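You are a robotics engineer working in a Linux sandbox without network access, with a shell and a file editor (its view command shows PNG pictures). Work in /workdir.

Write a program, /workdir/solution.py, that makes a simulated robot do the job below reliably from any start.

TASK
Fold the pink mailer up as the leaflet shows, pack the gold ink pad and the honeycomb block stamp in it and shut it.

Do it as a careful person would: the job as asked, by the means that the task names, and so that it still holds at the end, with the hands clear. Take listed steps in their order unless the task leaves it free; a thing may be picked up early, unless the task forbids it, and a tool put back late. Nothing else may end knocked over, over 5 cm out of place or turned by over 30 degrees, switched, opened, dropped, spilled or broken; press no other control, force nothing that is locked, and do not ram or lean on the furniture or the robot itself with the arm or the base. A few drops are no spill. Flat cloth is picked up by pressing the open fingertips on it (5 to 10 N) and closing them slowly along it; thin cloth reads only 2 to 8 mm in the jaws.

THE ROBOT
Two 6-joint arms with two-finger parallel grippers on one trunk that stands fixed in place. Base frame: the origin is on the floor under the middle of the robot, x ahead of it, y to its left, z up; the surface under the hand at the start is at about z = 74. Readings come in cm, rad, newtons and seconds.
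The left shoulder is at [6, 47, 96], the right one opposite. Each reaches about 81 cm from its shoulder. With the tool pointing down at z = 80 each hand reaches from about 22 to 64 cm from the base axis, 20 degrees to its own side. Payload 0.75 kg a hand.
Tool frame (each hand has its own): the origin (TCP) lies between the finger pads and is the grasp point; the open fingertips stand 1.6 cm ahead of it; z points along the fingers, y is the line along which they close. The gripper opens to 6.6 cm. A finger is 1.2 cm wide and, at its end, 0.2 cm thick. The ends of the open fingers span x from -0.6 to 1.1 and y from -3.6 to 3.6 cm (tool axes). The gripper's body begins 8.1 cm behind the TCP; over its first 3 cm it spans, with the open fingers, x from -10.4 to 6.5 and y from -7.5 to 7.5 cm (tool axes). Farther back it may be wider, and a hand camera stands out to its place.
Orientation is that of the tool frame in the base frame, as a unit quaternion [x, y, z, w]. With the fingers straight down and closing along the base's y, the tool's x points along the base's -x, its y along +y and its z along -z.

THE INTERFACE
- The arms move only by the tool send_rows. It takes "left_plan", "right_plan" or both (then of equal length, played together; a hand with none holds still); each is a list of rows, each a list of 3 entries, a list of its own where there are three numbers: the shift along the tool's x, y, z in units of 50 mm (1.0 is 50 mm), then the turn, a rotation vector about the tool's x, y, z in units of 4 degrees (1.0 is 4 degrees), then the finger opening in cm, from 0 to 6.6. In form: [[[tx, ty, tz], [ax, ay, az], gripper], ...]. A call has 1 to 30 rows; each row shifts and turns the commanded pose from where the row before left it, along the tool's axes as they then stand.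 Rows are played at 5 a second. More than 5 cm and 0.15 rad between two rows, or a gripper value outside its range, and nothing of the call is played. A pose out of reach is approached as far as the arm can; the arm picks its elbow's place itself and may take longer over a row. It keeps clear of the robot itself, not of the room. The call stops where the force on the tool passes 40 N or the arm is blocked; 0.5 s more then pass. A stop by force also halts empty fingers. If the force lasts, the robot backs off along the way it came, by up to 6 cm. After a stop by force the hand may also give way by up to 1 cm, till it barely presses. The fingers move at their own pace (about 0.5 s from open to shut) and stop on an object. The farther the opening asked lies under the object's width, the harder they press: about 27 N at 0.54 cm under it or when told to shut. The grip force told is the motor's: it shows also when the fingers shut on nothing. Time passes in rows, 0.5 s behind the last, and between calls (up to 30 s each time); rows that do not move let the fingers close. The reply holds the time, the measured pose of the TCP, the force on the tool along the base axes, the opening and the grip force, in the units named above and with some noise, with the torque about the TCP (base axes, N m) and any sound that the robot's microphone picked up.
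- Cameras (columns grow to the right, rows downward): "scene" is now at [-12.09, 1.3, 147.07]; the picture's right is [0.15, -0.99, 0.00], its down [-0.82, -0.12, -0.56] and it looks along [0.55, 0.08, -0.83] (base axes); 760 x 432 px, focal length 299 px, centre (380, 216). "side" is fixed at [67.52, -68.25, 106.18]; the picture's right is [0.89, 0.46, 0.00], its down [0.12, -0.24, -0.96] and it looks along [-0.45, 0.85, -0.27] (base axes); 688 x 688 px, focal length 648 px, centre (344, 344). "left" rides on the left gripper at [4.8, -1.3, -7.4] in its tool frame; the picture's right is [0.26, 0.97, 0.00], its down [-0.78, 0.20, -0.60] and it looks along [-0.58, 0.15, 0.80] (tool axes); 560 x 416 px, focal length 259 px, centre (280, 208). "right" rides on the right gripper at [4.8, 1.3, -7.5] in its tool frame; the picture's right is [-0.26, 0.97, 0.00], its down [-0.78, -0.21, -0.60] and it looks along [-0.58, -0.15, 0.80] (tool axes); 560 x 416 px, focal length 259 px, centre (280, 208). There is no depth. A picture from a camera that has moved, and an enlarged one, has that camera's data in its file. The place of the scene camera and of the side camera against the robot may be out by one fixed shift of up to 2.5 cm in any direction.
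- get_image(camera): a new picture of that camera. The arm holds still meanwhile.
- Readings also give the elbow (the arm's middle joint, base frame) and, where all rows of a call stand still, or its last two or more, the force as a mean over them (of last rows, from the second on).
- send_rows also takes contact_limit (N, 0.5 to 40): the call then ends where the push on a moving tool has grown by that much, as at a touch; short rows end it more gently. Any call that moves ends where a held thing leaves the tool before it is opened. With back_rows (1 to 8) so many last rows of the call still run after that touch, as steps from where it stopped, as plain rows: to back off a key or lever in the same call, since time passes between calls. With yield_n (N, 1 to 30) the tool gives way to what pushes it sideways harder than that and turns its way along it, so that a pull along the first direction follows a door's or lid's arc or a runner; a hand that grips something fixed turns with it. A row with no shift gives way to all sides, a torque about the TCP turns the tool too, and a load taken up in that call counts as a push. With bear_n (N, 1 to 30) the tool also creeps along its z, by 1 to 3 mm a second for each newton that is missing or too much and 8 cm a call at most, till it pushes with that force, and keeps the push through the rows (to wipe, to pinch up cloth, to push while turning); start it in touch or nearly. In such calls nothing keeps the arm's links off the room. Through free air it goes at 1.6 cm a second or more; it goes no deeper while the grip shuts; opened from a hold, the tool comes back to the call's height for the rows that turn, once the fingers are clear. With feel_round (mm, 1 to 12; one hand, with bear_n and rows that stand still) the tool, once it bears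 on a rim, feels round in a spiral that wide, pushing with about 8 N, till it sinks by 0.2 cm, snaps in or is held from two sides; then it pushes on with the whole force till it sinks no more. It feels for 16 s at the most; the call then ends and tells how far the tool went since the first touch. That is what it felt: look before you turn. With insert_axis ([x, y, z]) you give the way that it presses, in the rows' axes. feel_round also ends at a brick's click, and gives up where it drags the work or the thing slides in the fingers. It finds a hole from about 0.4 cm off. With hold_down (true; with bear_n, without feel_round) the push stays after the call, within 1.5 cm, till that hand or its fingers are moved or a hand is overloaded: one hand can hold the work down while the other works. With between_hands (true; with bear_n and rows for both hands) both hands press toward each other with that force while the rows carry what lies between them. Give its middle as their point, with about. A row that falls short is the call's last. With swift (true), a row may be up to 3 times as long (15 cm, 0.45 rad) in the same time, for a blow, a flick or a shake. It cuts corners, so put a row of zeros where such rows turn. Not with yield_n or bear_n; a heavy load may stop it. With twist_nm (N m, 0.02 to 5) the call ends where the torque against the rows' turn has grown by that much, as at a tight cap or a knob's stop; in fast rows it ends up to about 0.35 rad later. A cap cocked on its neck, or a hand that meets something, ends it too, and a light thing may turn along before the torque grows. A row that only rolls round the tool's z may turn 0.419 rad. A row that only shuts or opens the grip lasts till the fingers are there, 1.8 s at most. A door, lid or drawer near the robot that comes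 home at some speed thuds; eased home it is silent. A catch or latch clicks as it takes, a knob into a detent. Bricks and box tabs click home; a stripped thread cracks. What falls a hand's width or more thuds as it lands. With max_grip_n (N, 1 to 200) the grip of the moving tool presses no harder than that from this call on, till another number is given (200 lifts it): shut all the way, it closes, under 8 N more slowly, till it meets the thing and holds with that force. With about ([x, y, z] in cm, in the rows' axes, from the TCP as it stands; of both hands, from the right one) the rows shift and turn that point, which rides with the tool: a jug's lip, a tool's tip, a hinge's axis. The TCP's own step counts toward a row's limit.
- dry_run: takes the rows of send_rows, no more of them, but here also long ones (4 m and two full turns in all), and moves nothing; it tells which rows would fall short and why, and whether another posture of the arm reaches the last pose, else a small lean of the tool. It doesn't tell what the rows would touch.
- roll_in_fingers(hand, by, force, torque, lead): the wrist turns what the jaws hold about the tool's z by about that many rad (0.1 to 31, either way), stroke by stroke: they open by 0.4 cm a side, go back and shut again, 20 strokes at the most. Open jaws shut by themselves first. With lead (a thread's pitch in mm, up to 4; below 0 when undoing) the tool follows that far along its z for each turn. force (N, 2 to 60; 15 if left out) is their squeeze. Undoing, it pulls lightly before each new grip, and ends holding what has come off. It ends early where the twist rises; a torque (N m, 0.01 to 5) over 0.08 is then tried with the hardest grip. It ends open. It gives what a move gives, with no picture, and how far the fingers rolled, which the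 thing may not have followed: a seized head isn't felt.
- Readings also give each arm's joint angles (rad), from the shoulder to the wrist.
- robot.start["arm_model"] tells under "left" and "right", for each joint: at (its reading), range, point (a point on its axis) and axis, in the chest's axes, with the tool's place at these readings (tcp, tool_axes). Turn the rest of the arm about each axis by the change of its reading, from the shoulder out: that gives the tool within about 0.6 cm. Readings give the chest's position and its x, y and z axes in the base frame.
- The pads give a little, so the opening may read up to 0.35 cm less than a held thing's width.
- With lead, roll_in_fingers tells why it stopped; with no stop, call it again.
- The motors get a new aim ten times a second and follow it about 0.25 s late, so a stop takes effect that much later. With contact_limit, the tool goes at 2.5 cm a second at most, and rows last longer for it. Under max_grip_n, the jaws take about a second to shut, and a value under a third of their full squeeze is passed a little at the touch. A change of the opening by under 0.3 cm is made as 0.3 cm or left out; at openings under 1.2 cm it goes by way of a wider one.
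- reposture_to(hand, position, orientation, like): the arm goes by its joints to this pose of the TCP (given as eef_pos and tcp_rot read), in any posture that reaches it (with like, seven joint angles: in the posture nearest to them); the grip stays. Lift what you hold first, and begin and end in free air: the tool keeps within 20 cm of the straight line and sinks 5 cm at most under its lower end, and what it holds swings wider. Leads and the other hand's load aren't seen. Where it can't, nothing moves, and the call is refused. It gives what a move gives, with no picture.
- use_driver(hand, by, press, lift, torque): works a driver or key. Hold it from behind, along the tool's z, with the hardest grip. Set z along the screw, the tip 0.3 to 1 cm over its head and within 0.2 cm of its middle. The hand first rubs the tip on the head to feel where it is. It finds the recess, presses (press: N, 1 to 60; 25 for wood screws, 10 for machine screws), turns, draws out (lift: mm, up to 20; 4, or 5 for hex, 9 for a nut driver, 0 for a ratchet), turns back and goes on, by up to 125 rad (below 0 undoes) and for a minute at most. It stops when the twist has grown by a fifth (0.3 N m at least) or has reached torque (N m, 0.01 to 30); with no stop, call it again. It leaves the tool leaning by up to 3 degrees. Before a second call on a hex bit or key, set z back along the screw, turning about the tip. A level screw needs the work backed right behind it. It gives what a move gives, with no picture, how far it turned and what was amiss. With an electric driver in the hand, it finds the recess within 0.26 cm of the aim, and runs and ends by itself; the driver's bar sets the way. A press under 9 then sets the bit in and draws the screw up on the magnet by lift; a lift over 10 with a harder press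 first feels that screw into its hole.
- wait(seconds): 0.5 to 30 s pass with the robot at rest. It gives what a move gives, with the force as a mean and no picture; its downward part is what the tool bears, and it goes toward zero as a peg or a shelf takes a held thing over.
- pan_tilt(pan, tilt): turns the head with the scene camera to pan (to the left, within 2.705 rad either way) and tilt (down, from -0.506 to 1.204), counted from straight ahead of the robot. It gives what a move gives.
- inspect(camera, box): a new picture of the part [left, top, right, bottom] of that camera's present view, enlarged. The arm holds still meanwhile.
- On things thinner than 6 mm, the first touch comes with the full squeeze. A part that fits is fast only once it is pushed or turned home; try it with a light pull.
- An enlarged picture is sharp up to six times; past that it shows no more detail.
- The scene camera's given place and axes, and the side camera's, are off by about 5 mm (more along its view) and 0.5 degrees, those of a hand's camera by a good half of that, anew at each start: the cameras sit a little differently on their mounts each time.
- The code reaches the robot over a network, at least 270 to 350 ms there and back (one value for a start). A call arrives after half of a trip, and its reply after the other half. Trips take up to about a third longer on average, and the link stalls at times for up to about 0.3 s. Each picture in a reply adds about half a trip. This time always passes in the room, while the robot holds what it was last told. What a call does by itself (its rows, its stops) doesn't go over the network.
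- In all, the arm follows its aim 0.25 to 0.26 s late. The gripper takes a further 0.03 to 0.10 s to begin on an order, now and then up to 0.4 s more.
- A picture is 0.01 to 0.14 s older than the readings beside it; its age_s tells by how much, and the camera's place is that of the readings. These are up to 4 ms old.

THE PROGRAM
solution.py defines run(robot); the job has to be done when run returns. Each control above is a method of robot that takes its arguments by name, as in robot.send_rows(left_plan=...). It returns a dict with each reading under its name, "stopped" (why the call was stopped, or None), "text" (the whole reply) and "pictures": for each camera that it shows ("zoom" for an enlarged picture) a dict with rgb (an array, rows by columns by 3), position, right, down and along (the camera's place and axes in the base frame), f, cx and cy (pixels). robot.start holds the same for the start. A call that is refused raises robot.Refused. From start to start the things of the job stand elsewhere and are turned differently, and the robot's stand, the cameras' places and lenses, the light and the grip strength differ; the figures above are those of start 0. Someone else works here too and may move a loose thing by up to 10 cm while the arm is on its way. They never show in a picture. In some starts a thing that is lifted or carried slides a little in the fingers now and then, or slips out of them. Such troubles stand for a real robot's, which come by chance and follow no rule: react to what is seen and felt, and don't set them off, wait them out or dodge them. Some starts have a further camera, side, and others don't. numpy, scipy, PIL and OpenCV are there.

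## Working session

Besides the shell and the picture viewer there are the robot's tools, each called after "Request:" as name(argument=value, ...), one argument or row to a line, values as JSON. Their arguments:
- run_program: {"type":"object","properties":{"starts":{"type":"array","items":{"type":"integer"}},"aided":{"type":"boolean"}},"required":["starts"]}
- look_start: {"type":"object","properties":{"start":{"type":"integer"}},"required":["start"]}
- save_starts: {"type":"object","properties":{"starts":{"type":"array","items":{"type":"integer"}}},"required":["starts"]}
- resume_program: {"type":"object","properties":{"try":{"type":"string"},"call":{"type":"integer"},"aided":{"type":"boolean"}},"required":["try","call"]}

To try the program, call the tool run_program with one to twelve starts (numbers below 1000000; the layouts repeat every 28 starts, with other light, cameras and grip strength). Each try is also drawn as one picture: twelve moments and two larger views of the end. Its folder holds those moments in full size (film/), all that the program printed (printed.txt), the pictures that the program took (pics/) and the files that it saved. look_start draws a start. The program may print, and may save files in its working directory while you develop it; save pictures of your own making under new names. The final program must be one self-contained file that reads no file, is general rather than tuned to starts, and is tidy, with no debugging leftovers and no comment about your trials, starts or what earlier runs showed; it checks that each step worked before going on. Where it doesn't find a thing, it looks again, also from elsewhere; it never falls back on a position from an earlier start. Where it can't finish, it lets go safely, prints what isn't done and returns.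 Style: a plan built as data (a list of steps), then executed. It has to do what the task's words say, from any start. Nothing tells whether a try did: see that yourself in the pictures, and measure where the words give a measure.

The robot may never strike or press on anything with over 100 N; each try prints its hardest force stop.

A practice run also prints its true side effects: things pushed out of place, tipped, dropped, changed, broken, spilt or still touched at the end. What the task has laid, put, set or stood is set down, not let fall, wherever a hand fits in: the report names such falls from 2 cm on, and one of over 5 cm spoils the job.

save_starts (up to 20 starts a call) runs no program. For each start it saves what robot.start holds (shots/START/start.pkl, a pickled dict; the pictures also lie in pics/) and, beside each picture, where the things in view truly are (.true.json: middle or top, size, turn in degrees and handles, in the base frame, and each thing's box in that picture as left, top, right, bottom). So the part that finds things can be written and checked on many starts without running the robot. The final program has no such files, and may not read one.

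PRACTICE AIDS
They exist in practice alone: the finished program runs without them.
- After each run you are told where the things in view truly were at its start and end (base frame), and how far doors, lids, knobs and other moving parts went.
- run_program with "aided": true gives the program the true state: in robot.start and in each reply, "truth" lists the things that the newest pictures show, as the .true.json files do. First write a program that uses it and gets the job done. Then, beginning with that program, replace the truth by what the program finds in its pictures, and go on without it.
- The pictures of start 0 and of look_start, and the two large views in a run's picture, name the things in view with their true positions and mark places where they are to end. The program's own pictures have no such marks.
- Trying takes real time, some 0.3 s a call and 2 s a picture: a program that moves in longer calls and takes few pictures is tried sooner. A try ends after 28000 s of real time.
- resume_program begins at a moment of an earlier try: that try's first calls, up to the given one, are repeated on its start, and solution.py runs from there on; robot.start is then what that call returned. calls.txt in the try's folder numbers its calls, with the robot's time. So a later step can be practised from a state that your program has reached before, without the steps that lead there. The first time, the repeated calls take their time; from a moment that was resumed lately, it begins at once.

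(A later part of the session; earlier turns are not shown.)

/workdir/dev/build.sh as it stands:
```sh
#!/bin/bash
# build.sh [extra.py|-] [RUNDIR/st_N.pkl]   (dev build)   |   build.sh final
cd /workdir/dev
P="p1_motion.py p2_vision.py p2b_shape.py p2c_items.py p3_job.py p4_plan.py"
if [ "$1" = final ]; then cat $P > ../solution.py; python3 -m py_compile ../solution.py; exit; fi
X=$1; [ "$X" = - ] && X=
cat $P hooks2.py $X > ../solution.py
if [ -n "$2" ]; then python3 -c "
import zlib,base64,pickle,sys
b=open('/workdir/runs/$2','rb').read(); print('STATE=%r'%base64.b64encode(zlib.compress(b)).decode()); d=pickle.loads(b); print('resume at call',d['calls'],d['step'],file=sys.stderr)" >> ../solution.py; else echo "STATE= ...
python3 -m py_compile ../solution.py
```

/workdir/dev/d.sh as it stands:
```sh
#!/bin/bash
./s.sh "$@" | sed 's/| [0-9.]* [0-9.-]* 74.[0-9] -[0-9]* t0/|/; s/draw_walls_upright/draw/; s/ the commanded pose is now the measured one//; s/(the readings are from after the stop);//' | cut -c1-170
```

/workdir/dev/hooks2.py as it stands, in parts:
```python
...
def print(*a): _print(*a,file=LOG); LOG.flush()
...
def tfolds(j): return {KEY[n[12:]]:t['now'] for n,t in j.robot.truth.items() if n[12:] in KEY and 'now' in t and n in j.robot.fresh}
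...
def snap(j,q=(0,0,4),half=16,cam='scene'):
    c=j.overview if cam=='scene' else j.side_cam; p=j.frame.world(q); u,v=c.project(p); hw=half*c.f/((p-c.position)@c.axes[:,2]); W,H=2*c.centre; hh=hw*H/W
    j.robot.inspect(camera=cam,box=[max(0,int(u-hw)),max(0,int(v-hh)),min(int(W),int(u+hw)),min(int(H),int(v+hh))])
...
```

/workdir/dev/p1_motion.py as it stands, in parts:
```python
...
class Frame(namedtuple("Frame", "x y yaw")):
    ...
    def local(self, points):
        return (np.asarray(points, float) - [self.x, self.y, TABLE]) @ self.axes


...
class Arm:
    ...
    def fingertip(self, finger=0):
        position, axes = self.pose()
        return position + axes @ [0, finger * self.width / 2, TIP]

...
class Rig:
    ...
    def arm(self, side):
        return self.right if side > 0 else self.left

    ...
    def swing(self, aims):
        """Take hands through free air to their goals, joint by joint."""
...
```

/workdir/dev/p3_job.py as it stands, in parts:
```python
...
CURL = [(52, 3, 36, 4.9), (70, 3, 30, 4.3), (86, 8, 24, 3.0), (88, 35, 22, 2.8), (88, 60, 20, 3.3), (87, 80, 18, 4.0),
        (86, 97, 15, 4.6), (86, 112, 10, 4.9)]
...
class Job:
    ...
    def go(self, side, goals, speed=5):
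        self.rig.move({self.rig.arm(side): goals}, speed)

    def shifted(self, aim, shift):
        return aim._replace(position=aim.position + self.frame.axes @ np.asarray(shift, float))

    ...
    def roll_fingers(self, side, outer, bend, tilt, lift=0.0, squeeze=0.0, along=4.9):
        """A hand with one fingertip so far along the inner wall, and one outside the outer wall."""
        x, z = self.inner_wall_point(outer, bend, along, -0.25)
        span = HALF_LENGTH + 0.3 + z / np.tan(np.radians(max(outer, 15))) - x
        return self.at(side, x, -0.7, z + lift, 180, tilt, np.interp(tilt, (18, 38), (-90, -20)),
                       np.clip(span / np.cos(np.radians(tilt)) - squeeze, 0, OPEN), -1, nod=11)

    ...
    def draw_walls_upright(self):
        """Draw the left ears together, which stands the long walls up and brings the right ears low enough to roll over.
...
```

Request:
run_program(
  starts=[2,4,5,11,12,13],
  aided=true,
)

```text
start 2: the program ran to its end; ended at 1444 s after 959 calls; force stops 0; side effects: none; picture: runs/087_start2/film.png
truly, at the start (base frame, cm): pink mailer middle [35.4, 0.7, 74.1], turned -120.0 degrees; gold ink pad middle [45.2, 31.0, 74.9], turned -143.0 degrees; pink mailer inside top [35.8, 0.5, 74.3], turned -120.0 degrees; honeycomb block stamp middle [46.5, -35.9, 74.9], turned 25.0 degrees; pink mailer right back ear middle [37.1, -13.8, 74.1], turned to 0.0 degrees (shut 90.0, open 0.0); pink mailer right lid wing middle [45.5, -17.4, 74.1], turned to 0.0 degrees (shut 90.0, open 0.0); pink mailer back wall middle [43.1, -3.9, 74.1], turned to -0.0 degrees (shut 90.0, open 0.0); pink mailer right outer wall middle [29.1, -10.0, 74.1], turned to -0.0 degrees (shut 90.0, open 0.0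); pink mailer right wall top middle [27.4, -12.9, 74.1], turned to 0.0 degrees (shut 90.0, open 0.0); pink mailer lid middle [50.7, -8.3, 74.1], turned to -0.0 degrees (shut 90.0, open 0.0); pink mailer right inner wall middle [25.7, -15.8, 74.1], turned to 0.0 degrees (shut 90.0, open 0.0); pink mailer tuck flap middle [58.0, -12.6, 74.1], turned to -0.0 degrees (shut 90.0, open 0.0); pink mailer left front ear middle [33.7, 15.2, 74.1], turned to -0.0 degrees (shut 90.0, open 0.0); pink mailer right front ear middle [21.9, -4.8, 74.1], turned to -0.0 degrees (shut 90.0, open 0.0); pink mailer front wall middle [27.7, 5.2, 74.1], turned to 0.0 degrees (shut 90.0, open 0.0); pink mailer left outer wall middle [41.7, 11.4, 74.1], turned to -0.0 degrees (shut 90.0, open 0.0)
truly, at the end (base frame, cm): pink mailer middle [34.6, -3.3, 74.1], turned -85.0 degrees; gold ink pad middle [34.5, 0.2, 75.2], turned 95.0 degrees; pink mailer inside top [35.0, -3.2, 74.3], turned -85.0 degrees; honeycomb block stamp middle [34.9, -6.8, 75.2], turned 95.0 degrees; pink mailer right wall top middle [35.3, -12.3, 80.3], turned to 83.3 degrees (shut 90.0, open 0.0); pink mailer right front ear middle [32.0, -12.5, 77.1], turned to 89.5 degrees (shut 90.0, open 0.0); pink mailer right outer wall middle [35.4, -12.6, 77.2], turned to 89.6 degrees (shut 90.0, open 0.0); pink mailer right inner wall middle [35.3, -11.9, 77.3], turned to 95.9 degrees (shut 90.0, open 0.0); pink mailer right lid wing middle [35.3, -11.2, 77.8], turned to 95.8 degrees (shut 90.0, open 0.0); pink mailer right back ear middle [38.5, -12.0, 77.0], turned to 89.5 degrees (shut 90.0, open 0.0); pink mailer left wall top middle [33.8, 5.7, 80.3], turned to 81.2 degrees (shut 90.0, open 0.0); pink mailer left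 outer wall middle [33.8, 6.1, 77.2], turned to 89.6 degrees (shut 90.0, open 0.0); pink mailer left front ear middle [30.5, 5.4, 77.1], turned to 89.5 degrees (shut 90.0, open 0.0); pink mailer left inner wall middle [33.8, 5.3, 77.4], turned to 98.1 degrees (shut 90.0, open 0.0); pink mailer left back ear middle [37.0, 6.0, 77.0], turned to 89.5 degrees (shut 90.0, open 0.0); pink mailer left lid wing middle [33.9, 4.7, 77.8], turned to 95.6 degrees (shut 90.0, open 0.0)
truly, parts that move: pink mailer right back ear turns from 90 (shut) to 0 (open) degrees: 0 at the start, -15 to 140.6 on the way, 89.5 at the end; pink mailer right lid wing turns from 90 (shut) to 0 (open) degrees: 0 at the start, -25.9 to 172 on the way, 95.8 at the end; pink mailer back wall turns from 90 (shut) to 0 (open) degrees: -0 at the start, -0 to 133 on the way, 91.3 at the end; pink mailer right outer wall turns from 90 (shut) to 0 (open) degrees: -0 at the start, -0 to 92.7 on the way, 89.6 at the end; pink mailer right wall top turns from 90 (shut) to 0 (open) degrees: 0 at the start, 0 to 98 on the way, 83.3 at the end; pink mailer lid turns from 90 (shut) to 0 (open) degrees: -0 at the start, -6.8 to 91.1 on the way, 91.1 at the end; pink mailer right inner wall turns from 90 (shut) to 0 (open) degrees: 0 at the start, -0.1 to 105.9 on the way, 95.9 at the end; pink mailer tuck flap turns from 90 (shut) to 0 (open) degrees: -0 at the start, -0 to 121.5 on the way, 88.5 at the end
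ALL DONE | repeated: [['slide the mailer to x = 27', 2], ['slide the mailer to x = 39', 3]] lid 91.1

start 4: the program ran to its end; ended at 1380 s after 925 calls; force stops 0; side effects: none; picture: runs/087_start4/film.png
truly, at the start (base frame, cm): pink mailer middle [30.9, 6.7, 74.1], turned -73.0 degrees; gold ink pad middle [40.7, 38.8, 74.9], turned 117.0 degrees; pink mailer inside top [31.2, 6.8, 74.3], turned -73.0 degrees; honeycomb block stamp middle [40.3, -26.8, 74.9], turned -157.0 degrees; pink mailer left back ear middle [35.8, 20.4, 74.1], turned to 0.0 degrees (shut 90.0, open 0.0); pink mailer left lid wing middle [44.8, 22.0, 74.1], turned to 0.0 degrees (shut 90.0, open 0.0); pink mailer left inner wall middle [25.2, 25.0, 74.1], turned to 0.0 degrees (shut 90.0, open 0.0); pink mailer left wall top middle [26.2, 21.8, 74.1], turned to 0.0 degrees (shut 90.0, open 0.0); pink mailer left outer wall middle [27.2, 18.6, 74.1], turned to -0.0 degrees (shut 90.0, open 0.0); pink mailer right front ear middle [25.9, -7.0, 74.1], turned to -0.0 degrees (shut 90.0, open 0.0); pink mailer right outer wall middle [34.6, -5.1, 74.1], turned to -0.0 degrees (shut 90.0, open 0.0); pink mailer right wall top middle [35.6, -8.3, 74.1], turned to 0.0 degrees (shut 90.0, open 0.0); pink mailer front wall middle [22.3, 4.1, 74.1], turned to 0.0 degrees (shut 90.0, open 0.0); pink mailer right inner wall middle [36.6, -11.5, 74.1], turned to 0.0 degrees (shut 90.0, open 0.0); pink mailer lid middle [47.8, 12.0, 74.1], turned to -0.0 degrees (shut 90.0, open 0.0); pink mailer back wall middle [39.4, 9.4, 74.1], turned to -0.0 degrees (shut 90.0, open 0.0)
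truly, at the end (base frame, cm): pink mailer middle [35.1, -3.9, 74.1], turned -88.0 degrees; gold ink pad middle [35.4, -0.2, 75.2], turned 92.0 degrees; pink mailer inside top [35.5, -3.9, 74.3], turned -88.0 degrees; honeycomb block stamp middle [35.4, -7.2, 75.2], turned -88.0 degrees; pink mailer right wall top middle [35.4, -12.9, 80.3], turned to 81.1 degrees (shut 90.0, open 0.0); pink mailer right front ear middle [32.1, -13.0, 77.1], turned to 89.5 degrees (shut 90.0, open 0.0); pink mailer right outer wall middle [35.4, -13.3, 77.2], turned to 89.6 degrees (shut 90.0, open 0.0); pink mailer right inner wall middle [35.4, -12.6, 77.4], turned to 98.2 degrees (shut 90.0, open 0.0); pink mailer right lid wing middle [35.4, -11.9, 77.8], turned to 95.7 degrees (shut 90.0, open 0.0); pink mailer right back ear middle [38.6, -12.8, 77.0], turned to 89.5 degrees (shut 90.0, open 0.0); pink mailer left wall top middle [34.8, 5.1, 80.3], turned to 80.5 degrees (shut 90.0, open 0.0); pink mailer left outer wall middle [34.8, 5.4, 77.2], turned to 89.6 degrees (shut 90.0, open 0.0); pink mailer lid middle [35.1, -3.9, 80.0], turned to 91.1 degrees (shut 90.0, open 0.0); pink mailer left front ear middle [31.5, 5.0, 77.1], turned to 89.5 degrees (shut 90.0, open 0.0); pink mailer left inner wall middle [34.8, 4.7, 77.4], turned to 98.7 degrees (shut 90.0, open 0.0); pink mailer left back ear middle [38.0, 5.2, 77.0], turned to 89.5 degrees (shut 90.0, open 0.0)
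truly, parts that move: pink mailer left back ear turns from 90 (shut) to 0 (open) degrees: 0 at the start, -0.1 to 161.2 on the way, 89.5 at the end; pink mailer left lid wing turns from 90 (shut) to 0 (open) degrees: 0 at the start, -1.4 to 172 on the way, 95.7 at the end; pink mailer left inner wall turns from 90 (shut) to 0 (open) degrees: 0 at the start, -1.6 to 109 on the way, 98.7 at the end; pink mailer left wall top turns from 90 (shut) to 0 (open) degrees: 0 at the start, -0.1 to 98.5 on the way, 80.5 at the end; pink mailer left outer wall turns from 90 (shut) to 0 (open) degrees: -0 at the start, -0.2 to 90.4 on the way, 89.6 at the end; pink mailer right front ear turns from 90 (shut) to 0 (open) degrees: -0 at the start, -21.3 to 146.5 on the way, 89.5 at the end; pink mailer right outer wall turns from 90 (shut) to 0 (open) degrees: -0 at the start, -0 to 95.6 on the way, 89.6 at the end; pink mailer right wall top turns from 90 (shut) to 0 (open) degrees: 0 at the start, 0 to 93.3 on the way, 81.1 at the end
ALL DONE | repeated: [['slide the mailer to x = 39', 3]] lid 91.1

start 5: the program ran to its end; ended at 826 s after 572 calls; force stops 0; side effects: none; picture: runs/087_start5/film.png
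truly, at the start (base frame, cm): pink mailer middle [29.3, 9.4, 74.1], turned -123.0 degrees; gold ink pad middle [36.3, 35.9, 74.9], turned -114.0 degrees; pink mailer inside top [29.7, 9.1, 74.3], turned -123.0 degrees; honeycomb block stamp middle [39.4, -25.8, 74.9], turned -63.0 degrees; pink mailer right back ear middle [30.3, -5.2, 74.1], turned to 0.0 degrees (shut 90.0, open 0.0); pink mailer right lid wing middle [38.5, -9.2, 74.1], turned to 0.0 degrees (shut 90.0, open 0.0); pink mailer back wall middle [36.8, 4.4, 74.1], turned to -0.0 degrees (shut 90.0, open 0.0); pink mailer lid middle [44.2, -0.4, 74.1], turned to -0.0 degrees (shut 90.0, open 0.0); pink mailer right outer wall middle [22.5, -1.0, 74.1], turned to -0.0 degrees (shut 90.0, open 0.0); pink mailer right wall top middle [20.7, -3.8, 74.1], turned to 0.0 degrees (shut 90.0, open 0.0); pink mailer right inner wall middle [18.8, -6.6, 74.1], turned to 0.0 degrees (shut 90.0, open 0.0); pink mailer tuck flap middle [51.2, -5.0, 74.1], turned to -0.0 degrees (shut 90.0, open 0.0); pink mailer left inner wall middle [39.8, 25.3, 74.1], turned to 0.0 degrees (shut 90.0, open 0.0); pink mailer left wall top middle [38.0, 22.5, 74.1], turned to 0.0 degrees (shut 90.0, open 0.0); pink mailer left front ear middle [28.3, 23.9, 74.1], turned to -0.0 degrees (shut 90.0, open 0.0); pink mailer left outer wall middle [36.1, 19.7, 74.1], turned to -0.0 degrees (shut 90.0, open 0.0)
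truly, at the end (base frame, cm): pink mailer middle [39.3, 1.1, 74.1], turned -95.0 degrees; gold ink pad middle [36.3, 35.9, 74.9], turned -114.0 degrees; pink mailer inside top [39.7, 1.0, 74.3], turned -95.0 degrees; honeycomb block stamp middle [35.9, -36.7, 74.9], turned -105.0 degrees; pink mailer left inner wall middle [41.0, 20.1, 74.3], turned to -0.0 degrees (shut 90.0, open 0.0); pink mailer right inner wall middle [38.2, -11.8, 81.0], turned to 54.8 degrees (shut 90.0, open 0.0); pink mailer right wall top middle [38.0, -13.2, 78.2], turned to 29.6 degrees (shut 90.0, open 0.0); pink mailer left wall top middle [40.7, 16.8, 74.2], turned to -0.0 degrees (shut 90.0, open 0.0); pink mailer left front ear middle [35.9, 11.3, 77.6], turned to 69.9 degrees (shut 90.0, open 0.0); pink mailer left outer wall middle [40.4, 13.4, 74.2], turned to 0.8 degrees (shut 90.0, open 0.0); pink mailer right outer wall middle [38.3, -10.7, 76.0], turned to 37.2 degrees (shut 90.0, open 0.0); pink mailer right front ear middle [34.3, -8.2, 77.6], turned to 74.6 degrees (shut 90.0, open 0.0); pink mailer right lid wing middle [49.2, -10.3, 85.0], turned to -1.5 degrees (shut 90.0, open 0.0); pink mailer left lid wing middle [51.0, 10.5, 85.0], turned to 0.1 degrees (shut 90.0, open 0.0); pink mailer left back ear middle [44.9, 10.4, 77.8], turned to 73.3 degrees (shut 90.0, open 0.0); pink mailer right back ear middle [43.2, -9.1, 77.8], turned to 73.4 degrees (shut 90.0, open 0.0)
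truly, parts that move: pink mailer right back ear turns from 90 (shut) to 0 (open) degrees: 0 at the start, -13.5 to 141.8 on the way, 73.4 at the end; pink mailer right lid wing turns from 90 (shut) to 0 (open) degrees: 0 at the start, -23.7 to 1.2 on the way, -1.5 at the end; pink mailer back wall turns from 90 (shut) to 0 (open) degrees: -0 at the start, -0 to 132.8 on the way, 66.1 at the end; pink mailer lid turns from 90 (shut) to 0 (open) degrees: -0 at the start, -7.9 to 0.7 on the way, -0.6 at the end; pink mailer right outer wall turns from 90 (shut) to 0 (open) degrees: -0 at the start, -0 to 96.6 on the way, 37.2 at the end; pink mailer right wall top turns from 90 (shut) to 0 (open) degrees: 0 at the start, 0 to 70.5 on the way, 29.6 at the end; pink mailer right inner wall turns from 90 (shut) to 0 (open) degrees: 0 at the start, 0 to 117.4 on the way, 54.8 at the end; pink mailer tuck flap turns from 90 (shut) to 0 (open) degrees: -0 at the start, -0 to -0 on the way, -0 at the end
UNDONE: roll the right side over and lock it | repeated: [['slide the mailer to x = 27', 3], ['slide the mailer to x = 39', 2]] lid -0.6

start 11: the program ran to its end; ended at 1394 s after 947 calls; force stops 0; side effects: none; picture: runs/087_start11/film.png
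truly, at the start (base frame, cm): pink mailer middle [29.7, -2.7, 74.1], turned -114.0 degrees; gold ink pad middle [31.2, 27.6, 74.9], turned 21.0 degrees; pink mailer inside top [30.1, -2.9, 74.3], turned -114.0 degrees; honeycomb block stamp middle [33.3, -31.7, 74.9], turned 62.0 degrees; pink mailer right back ear middle [32.9, -16.9, 74.1], turned to 0.0 degrees (shut 90.0, open 0.0); pink mailer left wall top middle [36.2, 11.7, 74.1], turned to 0.0 degrees (shut 90.0, open 0.0); pink mailer left inner wall middle [37.6, 14.7, 74.1], turned to 0.0 degrees (shut 90.0, open 0.0); pink mailer left outer wall middle [34.8, 8.6, 74.1], turned to -0.0 degrees (shut 90.0, open 0.0); pink mailer left front ear middle [26.5, 11.5, 74.1], turned to -0.0 degrees (shut 90.0, open 0.0); pink mailer right outer wall middle [24.6, -14.0, 74.1], turned to -0.0 degrees (shut 90.0, open 0.0); pink mailer right wall top middle [23.2, -17.1, 74.1], turned to 0.0 degrees (shut 90.0, open 0.0); pink mailer back wall middle [37.9, -6.4, 74.1], turned to -0.0 degrees (shut 90.0, open 0.0); pink mailer right lid wing middle [41.6, -19.6, 74.1], turned to 0.0 degrees (shut 90.0, open 0.0); pink mailer right inner wall middle [21.8, -20.1, 74.1], turned to 0.0 degrees (shut 90.0, open 0.0); pink mailer left back ear middle [42.5, 4.2, 74.1], turned to 0.0 degrees (shut 90.0, open 0.0); pink mailer lid middle [45.8, -10.0, 74.1], turned to -0.0 degrees (shut 90.0, open 0.0)
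truly, at the end (base frame, cm): pink mailer middle [34.6, -3.9, 74.1], turned -86.0 degrees; gold ink pad middle [34.7, -0.3, 75.2], turned -86.0 degrees; pink mailer inside top [35.0, -3.8, 74.3], turned -86.0 degrees; honeycomb block stamp middle [35.5, -7.2, 75.2], turned 94.0 degrees; pink mailer right wall top middle [35.3, -12.9, 80.3], turned to 81.7 degrees (shut 90.0, open 0.0); pink mailer right front ear middle [31.9, -13.1, 77.1], turned to 89.5 degrees (shut 90.0, open 0.0); pink mailer right outer wall middle [35.3, -13.2, 77.2], turned to 89.6 degrees (shut 90.0, open 0.0); pink mailer right inner wall middle [35.2, -12.5, 77.3], turned to 97.5 degrees (shut 90.0, open 0.0); pink mailer right lid wing middle [35.2, -11.9, 77.8], turned to 94.8 degrees (shut 90.0, open 0.0); pink mailer right back ear middle [38.5, -12.6, 77.0], turned to 89.5 degrees (shut 90.0, open 0.0); pink mailer left wall top middle [34.0, 5.1, 80.3], turned to 80.5 degrees (shut 90.0, open 0.0); pink mailer left outer wall middle [33.9, 5.5, 77.2], turned to 89.6 degrees (shut 90.0, open 0.0); pink mailer left front ear middle [30.6, 4.9, 77.1], turned to 89.5 degrees (shut 90.0, open 0.0); napkin middle [58.1, 56.1, 76.7], its own corners [[47.9, 66.7, 78.5], [51.7, 53.0, 74.0], [67.2, 46.5, 74.8], [73.1, 54.6, 75.5]], 23% lying open; pink mailer lid middle [34.6, -3.9, 80.0], turned to 91.1 degrees (shut 90.0, open 0.0); pink mailer left inner wall middle [34.0, 4.7, 77.4], turned to 98.8 degrees (shut 90.0, open 0.0)
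truly, parts that move: pink mailer right back ear turns from 90 (shut) to 0 (open) degrees: 0 at the start, -11.4 to 141.8 on the way, 89.5 at the end; pink mailer left wall top turns from 90 (shut) to 0 (open) degrees: 0 at the start, 0 to 97.3 on the way, 80.5 at the end; pink mailer left inner wall turns from 90 (shut) to 0 (open) degrees: 0 at the start, -0.5 to 108.4 on the way, 98.8 at the end; pink mailer left outer wall turns from 90 (shut) to 0 (open) degrees: -0 at the start, -0.2 to 90.4 on the way, 89.6 at the end; pink mailer left front ear turns from 90 (shut) to 0 (open) degrees: -0 at the start, -17.9 to 152.8 on the way, 89.5 at the end; pink mailer right outer wall turns from 90 (shut) to 0 (open) degrees: -0 at the start, -0 to 96.5 on the way, 89.6 at the end; pink mailer right wall top turns from 90 (shut) to 0 (open) degrees: 0 at the start, 0 to 95.4 on the way, 81.7 at the end; pink mailer back wall turns from 90 (shut) to 0 (open) degrees: -0 at the start, -0 to 131.6 on the way, 91.2 at the end
ALL DONE | repeated: [['slide the mailer to x = 27', 2], ['slide the mailer to x = 39', 2]] lid 91.1

start 12: the program ran to its end; ended at 678 s after 497 calls; force stops 1, the hardest at 40 N; side effects: none; picture: runs/087_start12/film.png
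truly, at the start (base frame, cm): pink mailer middle [29.6, -13.9, 74.1], turned -97.0 degrees; gold ink pad middle [37.4, 27.8, 74.9], turned -120.0 degrees; pink mailer inside top [30.0, -13.9, 74.3], turned -97.0 degrees; honeycomb block stamp middle [35.0, -39.7, 74.9], turned 128.0 degrees; pink mailer left wall top middle [31.5, 1.8, 74.1], turned to 0.0 degrees (shut 90.0, open 0.0); pink mailer left inner wall middle [31.9, 5.1, 74.1], turned to 0.0 degrees (shut 90.0, open 0.0); pink mailer left outer wall middle [31.1, -1.6, 74.1], turned to -0.0 degrees (shut 90.0, open 0.0); pink mailer left front ear middle [22.2, -1.3, 74.1], turned to -0.0 degrees (shut 90.0, open 0.0); pink mailer right lid wing middle [46.0, -26.4, 74.1], turned to 0.0 degrees (shut 90.0, open 0.0); pink mailer left back ear middle [39.7, -3.4, 74.1], turned to 0.0 degrees (shut 90.0, open 0.0); pink mailer right back ear middle [37.0, -26.5, 74.1], turned to 0.0 degrees (shut 90.0, open 0.0); pink mailer right inner wall middle [27.3, -32.9, 74.1], turned to 0.0 degrees (shut 90.0, open 0.0); pink mailer front wall middle [20.7, -12.8, 74.1], turned to 0.0 degrees (shut 90.0, open 0.0); pink mailer right wall top middle [27.7, -29.6, 74.1], turned to 0.0 degrees (shut 90.0, open 0.0); pink mailer right outer wall middle [28.1, -26.2, 74.1], turned to -0.0 degrees (shut 90.0, open 0.0); pink mailer back wall middle [38.5, -15.0, 74.1], turned to -0.0 degrees (shut 90.0, open 0.0)
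truly, at the end (base frame, cm): pink mailer middle [41.5, 1.4, 74.1], turned -98.0 degrees; gold ink pad middle [35.7, 37.1, 74.9], turned 106.0 degrees; pink mailer inside top [41.9, 1.4, 74.3], turned -98.0 degrees; honeycomb block stamp middle [40.6, -36.9, 74.9], turned -105.0 degrees; pink mailer right inner wall middle [38.7, -17.5, 74.2], turned to 0.0 degrees (shut 90.0, open 0.0); pink mailer left inner wall middle [44.2, 20.3, 74.2], turned to -0.0 degrees (shut 90.0, open 0.0); pink mailer left front ear middle [35.1, 14.1, 76.1], turned to 0.3 degrees (shut 90.0, open 0.0); pink mailer right wall top middle [39.2, -14.2, 74.2], turned to 0.0 degrees (shut 90.0, open 0.0); pink mailer left wall top middle [43.7, 17.0, 74.2], turned to -0.0 degrees (shut 90.0, open 0.0); pink mailer right front ear middle [32.4, -8.8, 76.7], turned to 19.8 degrees (shut 90.0, open 0.0); pink mailer left outer wall middle [43.2, 13.7, 74.2], turned to 0.1 degrees (shut 90.0, open 0.0); pink mailer right outer wall middle [39.7, -10.8, 74.2], turned to 0.0 degrees (shut 90.0, open 0.0); napkin middle [58.1, 51.1, 76.7], its own corners [[47.9, 61.7, 78.5], [51.7, 48.0, 74.0], [67.2, 41.5, 74.8], [73.1, 49.6, 75.5]], 23% lying open; pink mailer right lid wing middle [51.8, -10.6, 84.4], turned to -5.5 degrees (shut 90.0, open 0.0); pink mailer right back ear middle [47.1, -11.1, 76.7], turned to -1.4 degrees (shut 90.0, open 0.0); pink mailer left back ear middle [50.4, 11.9, 76.7], turned to -0.1 degrees (shut 90.0, open 0.0)
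truly, parts that move: pink mailer left wall top turns from 90 (shut) to 0 (open) degrees: 0 at the start, 0 to 0 on the way, -0 at the end; pink mailer left inner wall turns from 90 (shut) to 0 (open) degrees: 0 at the start, 0 to 0 on the way, -0 at the end; pink mailer left outer wall turns from 90 (shut) to 0 (open) degrees: -0 at the start, -0 to 0.9 on the way, 0.1 at the end; pink mailer left front ear turns from 90 (shut) to 0 (open) degrees: -0 at the start, -0 to 0.4 on the way, 0.3 at the end; pink mailer right lid wing turns from 90 (shut) to 0 (open) degrees: 0 at the start, -14 to 0.2 on the way, -5.5 at the end; pink mailer left back ear turns from 90 (shut) to 0 (open) degrees: 0 at the start, -0.1 to 0 on the way, -0.1 at the end; pink mailer right back ear turns from 90 (shut) to 0 (open) degrees: 0 at the start, -10.5 to 40.3 on the way, -1.4 at the end; pink mailer right inner wall turns from 90 (shut) to 0 (open) degrees: 0 at the start, 0 to 0 on the way, 0 at the end
UNDONE: crease the front wall | repeated: [['slide the mailer to x = 39', 2], ['slide the mailer to x = 41', 3], ['crease the front wall', 3]] lid -0.3

start 13: the program ran to its end; ended at 649 s after 438 calls; force stops 0; side effects: none; picture: runs/087_start13/film.png
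truly, at the start (base frame, cm): pink mailer middle [27.8, -10.3, 74.1], turned -111.0 degrees; gold ink pad middle [39.0, 27.4, 74.9], turned 149.0 degrees; pink mailer inside top [28.2, -10.4, 74.3], turned -111.0 degrees; honeycomb block stamp middle [36.1, -38.0, 74.9], turned -132.0 degrees; pink mailer right lid wing middle [40.8, -26.4, 74.1], turned to 0.0 degrees (shut 90.0, open 0.0); pink mailer right back ear middle [31.9, -24.3, 74.1], turned to 0.0 degrees (shut 90.0, open 0.0); pink mailer left outer wall middle [32.3, 1.3, 74.1], turned to -0.0 degrees (shut 90.0, open 0.0); pink mailer left wall top middle [33.5, 4.5, 74.1], turned to 0.0 degrees (shut 90.0, open 0.0); pink mailer left front ear middle [23.8, 3.7, 74.1], turned to -0.0 degrees (shut 90.0, open 0.0); pink mailer left inner wall middle [34.7, 7.6, 74.1], turned to 0.0 degrees (shut 90.0, open 0.0); pink mailer right inner wall middle [21.0, -28.1, 74.1], turned to 0.0 degrees (shut 90.0, open 0.0); pink mailer right wall top middle [22.2, -25.0, 74.1], turned to 0.0 degrees (shut 90.0, open 0.0); pink mailer right outer wall middle [23.4, -21.8, 74.1], turned to -0.0 degrees (shut 90.0, open 0.0); pink mailer left back ear middle [40.2, -2.6, 74.1], turned to 0.0 degrees (shut 90.0, open 0.0); pink mailer front wall middle [19.5, -7.1, 74.1], turned to 0.0 degrees (shut 90.0, open 0.0); pink mailer lid middle [44.4, -16.6, 74.1], turned to -0.0 degrees (shut 90.0, open 0.0)
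truly, at the end (base frame, cm): pink mailer middle [40.7, 0.3, 74.1], turned -97.0 degrees; gold ink pad middle [36.6, 36.6, 74.9], turned 105.0 degrees; pink mailer inside top [41.1, 0.2, 74.3], turned -97.0 degrees; honeycomb block stamp middle [36.1, -38.0, 74.9], turned -132.0 degrees; pink mailer right inner wall middle [38.3, -18.7, 74.2], turned to -0.0 degrees (shut 90.0, open 0.0); pink mailer left inner wall middle [43.1, 19.3, 74.2], turned to -0.0 degrees (shut 90.0, open 0.0); pink mailer left front ear middle [34.4, 12.8, 76.4], turned to 1.0 degrees (shut 90.0, open 0.0); pink mailer right wall top middle [38.7, -15.4, 74.2], turned to 0.0 degrees (shut 90.0, open 0.0); pink mailer left wall top middle [42.7, 16.0, 74.2], turned to -0.1 degrees (shut 90.0, open 0.0); pink mailer right front ear middle [32.3, -10.1, 77.0], turned to 23.0 degrees (shut 90.0, open 0.0); pink mailer right outer wall middle [39.1, -12.0, 74.2], turned to 0.0 degrees (shut 90.0, open 0.0); pink mailer left outer wall middle [42.2, 12.6, 74.2], turned to 0.1 degrees (shut 90.0, open 0.0); pink mailer right lid wing middle [51.4, -11.6, 84.4], turned to -6.8 degrees (shut 90.0, open 0.0); napkin middle [58.1, 51.1, 76.7], its own corners [[47.9, 61.7, 78.5], [51.7, 48.0, 74.0], [67.2, 41.5, 74.8], [73.1, 49.6, 75.5]], 23% lying open; pink mailer right back ear middle [46.5, -12.1, 76.7], turned to 0.6 degrees (shut 90.0, open 0.0); pink mailer left back ear middle [49.4, 10.9, 76.7], turned to -0.1 degrees (shut 90.0, open 0.0)
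truly, parts that move: pink mailer right lid wing turns from 90 (shut) to 0 (open) degrees: 0 at the start, -7.2 to 0.9 on the way, -6.8 at the end; pink mailer right back ear turns from 90 (shut) to 0 (open) degrees: 0 at the start, -9.5 to 45.7 on the way, 0.6 at the end; pink mailer left outer wall turns from 90 (shut) to 0 (open) degrees: -0 at the start, -0 to 0.6 on the way, 0.1 at the end; pink mailer left wall top turns from 90 (shut) to 0 (open) degrees: 0 at the start, -0.1 to 0 on the way, -0.1 at the end; pink mailer left front ear turns from 90 (shut) to 0 (open) degrees: -0 at the start, -0 to 1.3 on the way, 1 at the end; pink mailer left inner wall turns from 90 (shut) to 0 (open) degrees: 0 at the start, 0 to 0 on the way, -0 at the end; pink mailer right inner wall turns from 90 (shut) to 0 (open) degrees: 0 at the start, -0.1 to 0 on the way, -0 at the end; pink mailer right wall top turns from 90 (shut) to 0 (open) degrees: 0 at the start, -0.1 to 0 on the way, 0 at the end
UNDONE: crease the front wall | repeated: [['slide the mailer to x = 27', 2], ['slide the mailer to x = 39', 2], ['crease the front wall', 3]] lid -0.2
```

```bash
cd /workdir/dev; for s in 5 12 13; do ./s.sh 087_start$s | cut -c1-1500; echo; done; n=$(grep -m1 "STEP.*crease the front" ../runs/087_start13/dev.txt | cut -d' ' -f2); ./d.sh 087_start13 $n $((n+22))
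```

```text
0 calibrate arms and cameras | 90 move pad | 96 move stamp | 135 slide 27 [26.5 2.6 -100.2] NOT | 162 slide 27 [26.7 0.9 -93.4] NOT | 184 slide 27 [27.1 0.6 -92] | 204 lift back wall B=41 Rbe=15 | 240 slide 39 [37.1 -0.4 -88.1] NOT | 265 slide 39 [38.1 -0.3 -88.4] | 284 crease back wall B=63 Rbe=0 | 305 slide 41 [40.4 -0.3 -91.5] | 326 lift front wall F=48 Rfe=18 | 362 crease front wall F=76 Rfe=0 | 383 fold right back ear in Rbe=73 | 402 fold right front ear in Rfe=76 | 421 fold left back ear in Lbe=75 | 440 fold left front ear in Lfe=76 | 459 stand long walls up B=60 F=76 | 482 raise right side Rout=48 | 514 roll right side ERR[0 -0.7 -0.2] Rout=20 B=87 F=85 MIS Rout 20/37 Rtop 0/29 Rin 0/54 Lfe 82/69 q-0.07 !the mailer is not clearly seen

0 calibrate arms and cameras | 94 move pad | 135 move stamp | 174 slide 27 [27.7 -0.5 -91.2] | 202 lift back wall B=38 Rbe=18 | 259 slide 39 [37.5 -0.5 -93.3] NOT | 284 slide 39 [38.4 -0.6 -92.6] | 303 crease back wall B=61 Rbe=0 | 324 slide 41 [40.3 -0.3 -94.9] NOT | 345 slide 41 [40.2 -0.1 -94.8] NOT | 364 slide 41 [40.2 0.1 -94.5] NOT | 383 lift front wall F=42 Rfe=21 [395] stopped in row 6 (right hand): the force on the tool passed its limit a | 440 crease front wall F=42 Rfe=21 !the right hand cannot reach [34 -6 80] NOT | 459 crease front wall F=44 Rfe=18 !the right hand cannot reach [34 -6 80] NOT | 478 crease front wall F=42 Rfe=21 !the right hand cannot reach [34 -6 80] NOT

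0 calibrate arms and cameras | 94 move pad | 133 move stamp | 139 slide 27 [27.5 -0.3 -93.4] NOT | 165 slide 27 [27.1 -0.2 -89.6] | 185 lift back wall B=40 Rbe=21 | 240 slide 39 [36.3 -0.4 -87.8] NOT | 265 slide 39 [38 -0.4 -87.7] | 284 crease back wall B=62 Rbe=3 | 305 slide 41 [40.2 -0.4 -92.6] | 326 lift front wall F=49 Rfe=22 | 381 crease front wall F=49 Rfe=24 !the right hand cannot reach [33 -7 80] NOT | 400 crease front wall F=49 Rfe=24 !the right hand cannot reach [33 -7 80] NOT | 419 crease front wall F=50 Rfe=24 !the right hand cannot reach [33 -7 80] NOT

LOOK 381 q0.44 [40.4 0.3 -96.6] err [-0.1 0 0.4] F=49 Rfe=22
STEP 381 crease the front wall
LOOK 384 q0.41 [40.4 0.3 -96.6] err [-0.1 0 0.3]
386 hold | | l[-1.3 1.8 0.2] e[-0.2 -0.4 -0.2] F[-1 0 25] w6.44
LOOK 387 q0.44 [40.4 0.3 -96.6] err [-0.1 0 0.5]
391 crease_wall | F=51 Rfe=29 | r[6.2 -8.3 4.3] e[0.3 0.3 -0.4] F[7 -3 3] w4.51
391 crease_wall | | r[6.2 -8.3 4.3] e[0.3 0.3 -0.4] F[7 -3 3] w4.51
Could not crease the front wall: the right hand cannot reach [33 -7 80]
393 back_off | F=49 Rfe=23 | r[13.3 -8.1 9.6] e[0 0.2 -0.3] F[-4 3 -5] w5.52
395 back_off | | l[-1.3 -0.7 8.1] e[-0.1 -0.5 -0.9] F[8 6 -2] w6.61
LOOK 400 q0.45 [40.2 0.4 -96.7] err [-0.1 0 -0] F=49 Rfe=24
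NOT DONE crease the front wall
STEP 400 crease the front wall
LOOK 403 q0.42 [40.2 0.4 -96.7] err [-0.1 0 0.1]
```

```bash
cd /workdir/dev; ./d.sh 087_start5 482 600 | cut -c1-150; ./s.sh 087_start13 240 265 | cut -c1-150;  ./s.sh 087_start12 345 364 | cut -c1-150
```

```text
LOOK 482 q0.45 [39.2 0.9 -94] err [0.1 0.1 0.3] B=60 F=76
STEP 482 raise the right side
LOOK 485 q0.43 [39.2 0.9 -94] err [0 0.1 0.2]
487 hold | | l[-4 -2.2 0.4] e[-0.7 -0.2 -0.1] F[-5 -4 29] w1.98
LOOK 488 q0.34 [39.2 0.9 -94.1] err [0 0.1 0.2]
492 pry | | r[20 0.1 0.4] e[-0.2 0.1 0.3] F[7 -8 9] w5.04
494 pry | | r[19.4 0.3 0.3] e[0.9 0.3 0.2] F[14 -9 12] w5.11
496 pry | Rout=2 | r[19.4 0.3 0.6] e[0.9 0.3 -0.7] F[5 1 -4] w5.07
498 pry | Rout=41 Rtop=11 Rin=10 | r[14.1 0 9.4] e[0.2 0 -0.3] F[2 1 -4] w5.02
500 pry | Rout=15 Rtop=1 Rin=0 | r[21.7 -0.2 9] e[0 -0.2 -0.4] F[-3 5 -4] w5.00
LOOK 501 q0.35 [39.3 0.8 -93.8] err [0.2 0.1 0.4] Rout=11 Rtop=4 Rin=1
505 raise_side | | r[17.6 0.1 2.5] e[-0.3 0.1 0] F[4 -5 3] w5.00
507 raise_side | Rbe=103 Rout=96 Rtop=11 Rin=8 F=71 Rfe=109 | r[4.9 0.3 10.4] e[0.3 0.3 -0] F[8 -5 2] w5.02
509 raise_side | Rbe=73 Rout=47 Rtop=2 Rin=1 Rfe=75 | r[19.2 -0.1 14.3] e[0.1 -0.1 -0.4] F[-5 6 -2] w5.00
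LOOK 514 q0.37 [39 1.2 -94] err [0 0.1 0.2] Rout=48 Rtop=0 Rin=0
STEP 514 roll the right side over and lock it
LOOK 517 q0.37 [39 1.2 -94] err [0 0.1 0.2]
519 draw | | l[-7.7 1 13] e[-0.2 0.3 -0.1] F[-2 -5 4] w6.59
521 draw | | l[-7.6 0.8 9.1] e[-0.2 0.3 -0.1] F[-3 -4 4] w6.59
523 draw | | l[-7.6 0.7 8.2] e[-0.2 0.3 0] F[-3 -6 5] w6.59
525 draw | | l[-7.5 0.7 7.7] e[-0.1 0.3 -0] F[-2 -4 4] w6.59
527 draw | B=79 lid=-1 F=82 Rfe=76 | l[-7.6 0.1 6.6] e[-0.2 0.8 0.7] F[-6 -6 21] w3.65
529 draw | Rbe=75 B=84 Lfe=78 F=88 Rfe=82 | l[-7.4 0.1 6.1] e[0 0.8 0.9] F[-7 -9 24] w2.07
LOOK 530 q0.37 [39.1 1.2 -94] err [0.1 0.1 0.1] B=83 F=90 Rout=31 Rtop=0 Rin=0
532 draw | B=87 Lfe=83 F=84 Lbe=80 Rfe=75 | l[-7.1 -0.2 6.1] e[0.1 0.8 0.9] F[-1 0 18] w2.11
LOOK 533 q0.37 [39.1 1.1 -94.1] err [0.1 0.1 0.1] B=87 F=85 Rout=20 Rtop=0 Rin=0
537 curl_side | Rout=20 | r[21.2 -0.7 1.7] e[0.3 0 -0.2] F[10 -7 5] w0.00
541 curl_side | Rbe=90 Rout=90 Rtop=69 Rin=37 Lfe=79 F=82 Rfe=90 | r[7.6 -0.1 4.7] e[0 0.5 0.2] F[6 -2 3] w6.57
543 press_tabs_home | Rtop=70 Rin=97 | r[8.4 -0.1 2.6] e[0.2 0.6 -0.2] F[-7 5 0] w1.82
545 pinch | Rtop=66 Rin=114 | r[8.8 -0.1 2.5] e[0.4 0.5 0.1] F[-2 3 6] w0.84
547 pinch | Rtop=62 Rin=117 | r[8.8 -0.1 2.5] e[0 0.5 0.2] F[-6 4 4] w0.89
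549 pinch | | r[8.9 -0.1 2.4] e[0.1 0.4 0.2] F[6 -2 13] w0.82
551 pinch | Rtop=64 | r[8.8 -0.2 2.5] e[0 0.4 0.4] F[8 -4 14] w0.86
553 pinch | Rin=115 | r[9 -0.1 2.4] e[0.2 0.5 0.2] F[11 -5 13] w1.04
555 pinch | Rtop=68 Rin=112 Lfe=77 Lbe=78 | r[9 -0.9 0.7] e[0 -0.3 -1] F[-8 6 9] w0.89
557 pinch | | r[9 -0.9 0.3] e[0 -0.3 -0.5] F[2 -3 23] w0.89
559 pinch | | r[9 -1 0.3] e[0 -0.3 -0.5] F[-3 2 25] w0.87
561 pinch | | r[9 -1 0.2] e[0 -0.4 -0.6] F[-6 3 4] w0.82
563 uncurl_side | Rtop=30 Rin=55 | 39.3 1.1 74.3 -95 t1 r[18.8 -0.9 13.3] e[-0.1 -0.2 -0.4] F[0 -1 -5] w6.40
565 release_walls | B=66 Rout=37 Lfe=70 F=75 Lbe=73 | l[-7.4 0.2 8.1] e[-0.3 0.2 -0.6] F[0 -1 -4] w3.12
LOOK 572 q-0.07 [39 0.3 -94.8] err [0 -0.7 -0.2] Rout=20 Rtop=0 Rin=0 B=87 F=85 MIS Rout 20/37 Rtop 0/29 Rin 0/54 Lfe 82/69
Cannot go on: the mailer is not clearly seen

LOOK 240 q0.18 [27.1 0 -89.1] err [-0.1 -0.1 0.2] B=40 Rbe=21
STEP 240 slide the mailer to x = 39
LOOK 243 q0.18 [27.1 0.1 -89.1] err [-0.1 -0.1 0.2]
245 hold | | 27.8 -0.1 74.1 -89 t0 l[-0.3 -3.6 0.4] e[-0.3 -0.3 -0] F[-1 1 26] w6.41
LOOK 246 q0.15 [27.1 0 -89.1] err [-0.1 -0.1 0.2]
248 drag | | 27.8 -0.1 74.1 -89 t0 l[-0.3 -3.6 0.4] e[0 0 -0] F[5 2 5] w6.55
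250 drag | B=39 | 29.6 -0.3 74.1 -89 t0 l[-0.1 -1.1 0.4] e[0.2 -0.6 -0] F[-8 -7 8] w6.58
252 drag | B=37 | 32.2 -0.3 74.1 -88 t0 l[-0.1 2.2 0.5] e[0.3 -0.6 0.1] F[-9 -8 12] w6.61
254 drag | | 34.7 -0.5 74.1 -88 t0 l[-0.1 5.4 0.4] e[0.4 -0.5 -0.1] F[-9 -9 9] w6.58
256 drag | | 36.9 -0.7 74.1 -88 t0 l[0 8.2 0.4] e[0.5 -0.7 0] F[-10 -11 12] w6.61
258 drag | | 37.0 -0.6 74.1 -88 t0 l[0 8.3 0.4] e[0.5 -0.7 0] F[-7 -9 11] w6.61
260 drag | | 37.1 -0.6 74.1 -88 t0 l[0 8.3 0.4] e[0.1 0 0] F[-11 -8 9] w6.58
LOOK 265 q0.28 [36.3 -0.4 -87.8] err [-0.1 -0.1 0.2]
NOT DONE slide the mailer to x = 39
STEP 265 slide the mailer to x = 39
LOOK 345 q0.32 [40.3 -0.3 -94.9] err [0.2 -0.2 0.3]
NOT DONE slide the mailer to x = 41
STEP 345 slide the mailer to x = 41
LOOK 348 q0.30 [40.3 -0.3 -94.9] err [0.2 -0.2 0.2]
350 hold | | 40.4 0.1 74.1 -94 t0 l[-1.2 1.8 0.4] e[-0.2 -0.4 -0] F[-12 -9 27] w6.55
LOOK 351 q0.33 [40.3 -0.3 -94.9] err [0.2 -0.2 0.3]
353 drag | | 40.4 0.1 74.1 -94 t0 l[-1.3 1.8 0.3] e[0 -0.1 -0.2] F[4 4 8] w6.55
355 drag | | 40.4 0.1 74.1 -94 t0 l[-1.3 2 0.5] e[0.4 -0.4 0] F[-5 -7 10] w6.55
357 drag | | 40.4 0.1 74.1 -94 t0 l[-1.4 1.9 0.4] e[0.7 -0.7 -0.1] F[11 3 7] w6.55
359 drag | | 40.4 0.2 74.1 -94 t0 l[-1.4 1.9 0.3] e[0 0 -0.1] F[-8 -4 8] w6.58
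LOOK 364 q0.32 [40.2 -0.1 -94.8] err [0.3 -0.2 0.3]
NOT DONE slide the mailer to x = 41
STEP 364 slide the mailer to x = 41
```

```bash
cd /workdir/dev; cat > x19.py <<'E'

def experiment(j):
    side=1
    j.draw_walls_upright()
    outer, bend = j.folds["outer", side], j.folds["top", side] + j.folds["inner", side]
    first = j.roll_fingers(side, max(outer - 12, 3), max(bend - 15, 3), 38, 0, -0.8)
    j.rig.swing({j.rig.arm(side): j.shifted(first, (4.5 * side, 0, 5))})
    j.go(side, [j.shifted(first, (3 * side, 0, 0)), first], 6)
    for stage, least, tilt, along in CURL:
        j.go(side, [j.roll_fingers(side, stage, max(bend, least), tilt, 0, -0.8, along)], 4)
        T=tfolds(j); print('  %d'%j.robot.calls,[round(T.get((k,1),-99)) for k in ('outer','top','inner','back ear','front ear')],[round(T.get(k,-99)) for k in ('back','front')],np.round(j.frame.local(j.rig.right.fingertip(-1)),1))
        snap(j,(9,0,6),10,'side')
E
./build.sh x19.py 087_start5/st_514.pkl
```

```text
resume at call 514 roll the right side over and lock it
```

Request:
resume_program(
  try="087_start5",
  call=514,
  aided=true,
)

```text
start 5: the program ran to its end; ended at 799 s after 47 calls; force stops 0; side effects: parcel right inner is still touched; parcel left front ear is still touched; parcel left back ear is still touched; picture: runs/088_start5/film.png
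truly, at the start (base frame, cm): pink mailer middle [29.3, 9.4, 74.1], turned -123.0 degrees; gold ink pad middle [36.3, 35.9, 74.9], turned -114.0 degrees; pink mailer inside top [29.7, 9.1, 74.3], turned -123.0 degrees; honeycomb block stamp middle [39.4, -25.8, 74.9], turned -63.0 degrees; pink mailer right back ear middle [30.3, -5.2, 74.1], turned to 0.0 degrees (shut 90.0, open 0.0); pink mailer right lid wing middle [38.5, -9.2, 74.1], turned to 0.0 degrees (shut 90.0, open 0.0); pink mailer back wall middle [36.8, 4.4, 74.1], turned to -0.0 degrees (shut 90.0, open 0.0); pink mailer lid middle [44.2, -0.4, 74.1], turned to -0.0 degrees (shut 90.0, open 0.0); pink mailer right outer wall middle [22.5, -1.0, 74.1], turned to -0.0 degrees (shut 90.0, open 0.0); pink mailer right wall top middle [20.7, -3.8, 74.1], turned to 0.0 degrees (shut 90.0, open 0.0); pink mailer right inner wall middle [18.8, -6.6, 74.1], turned to 0.0 degrees (shut 90.0, open 0.0); pink mailer tuck flap middle [51.2, -5.0, 74.1], turned to -0.0 degrees (shut 90.0, open 0.0); pink mailer left inner wall middle [39.8, 25.3, 74.1], turned to 0.0 degrees (shut 90.0, open 0.0); pink mailer left wall top middle [38.0, 22.5, 74.1], turned to 0.0 degrees (shut 90.0, open 0.0); pink mailer left front ear middle [28.3, 23.9, 74.1], turned to -0.0 degrees (shut 90.0, open 0.0); pink mailer left outer wall middle [36.1, 19.7, 74.1], turned to -0.0 degrees (shut 90.0, open 0.0)
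truly, at the end (base frame, cm): pink mailer middle [39.3, 1.1, 74.1], turned -95.0 degrees; gold ink pad middle [36.3, 35.9, 74.9], turned -114.0 degrees; pink mailer inside top [39.7, 1.1, 74.3], turned -95.0 degrees; honeycomb block stamp middle [35.9, -36.7, 74.9], turned -105.0 degrees; pink mailer right wall top middle [38.5, -7.8, 80.2], turned to 94.7 degrees (shut 90.0, open 0.0); pink mailer right inner wall middle [38.8, -4.5, 79.4], turned to 9.4 degrees (shut 90.0, open 0.0); pink mailer right outer wall middle [38.5, -8.1, 77.2], turned to 90.3 degrees (shut 90.0, open 0.0); pink mailer right front ear middle [35.0, -7.5, 77.3], turned to 89.9 degrees (shut 90.0, open 0.0); pink mailer left front ear middle [36.5, 10.7, 77.3], turned to 82.7 degrees (shut 90.0, open 0.0); pink mailer right back ear middle [41.9, -8.1, 77.2], turned to 89.8 degrees (shut 90.0, open 0.0); pink mailer left back ear middle [43.5, 10.4, 77.2], turned to 77.7 degrees (shut 90.0, open 0.0); pink mailer left outer wall middle [40.3, 13.5, 74.2], turned to 0.9 degrees (shut 90.0, open 0.0); pink mailer left lid wing middle [46.5, 11.0, 86.1], turned to 0.1 degrees (shut 90.0, open 0.0); pink mailer left wall top middle [40.5, 16.9, 74.2], turned to 0.0 degrees (shut 90.0, open 0.0); pink mailer right lid wing middle [44.8, -9.8, 86.1], turned to -1.5 degrees (shut 90.0, open 0.0); pink mailer front wall middle [33.1, 1.6, 77.2], turned to 85.3 degrees (shut 90.0, open 0.0)
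truly, parts that move: pink mailer right back ear turns from 90 (shut) to 0 (open) degrees: 0 at the start, -13.5 to 141.8 on the way, 89.8 at the end; pink mailer right lid wing turns from 90 (shut) to 0 (open) degrees: 0 at the start, -23.7 to 1.2 on the way, -1.5 at the end; pink mailer back wall turns from 90 (shut) to 0 (open) degrees: -0 at the start, -0 to 132.8 on the way, 87.6 at the end; pink mailer lid turns from 90 (shut) to 0 (open) degrees: -0 at the start, -7.9 to 0.7 on the way, -0.7 at the end; pink mailer right outer wall turns from 90 (shut) to 0 (open) degrees: -0 at the start, -0 to 96.6 on the way, 90.3 at the end; pink mailer right wall top turns from 90 (shut) to 0 (open) degrees: 0 at the start, 0 to 94.7 on the way, 94.7 at the end; pink mailer right inner wall turns from 90 (shut) to 0 (open) degrees: 0 at the start, 0 to 13.3 on the way, 9.4 at the end; pink mailer tuck flap turns from 90 (shut) to 0 (open) degrees: -0 at the start, -0 to -0 on the way, -0 at the end
ALL DONE | repeated: [] lid -0.7
```

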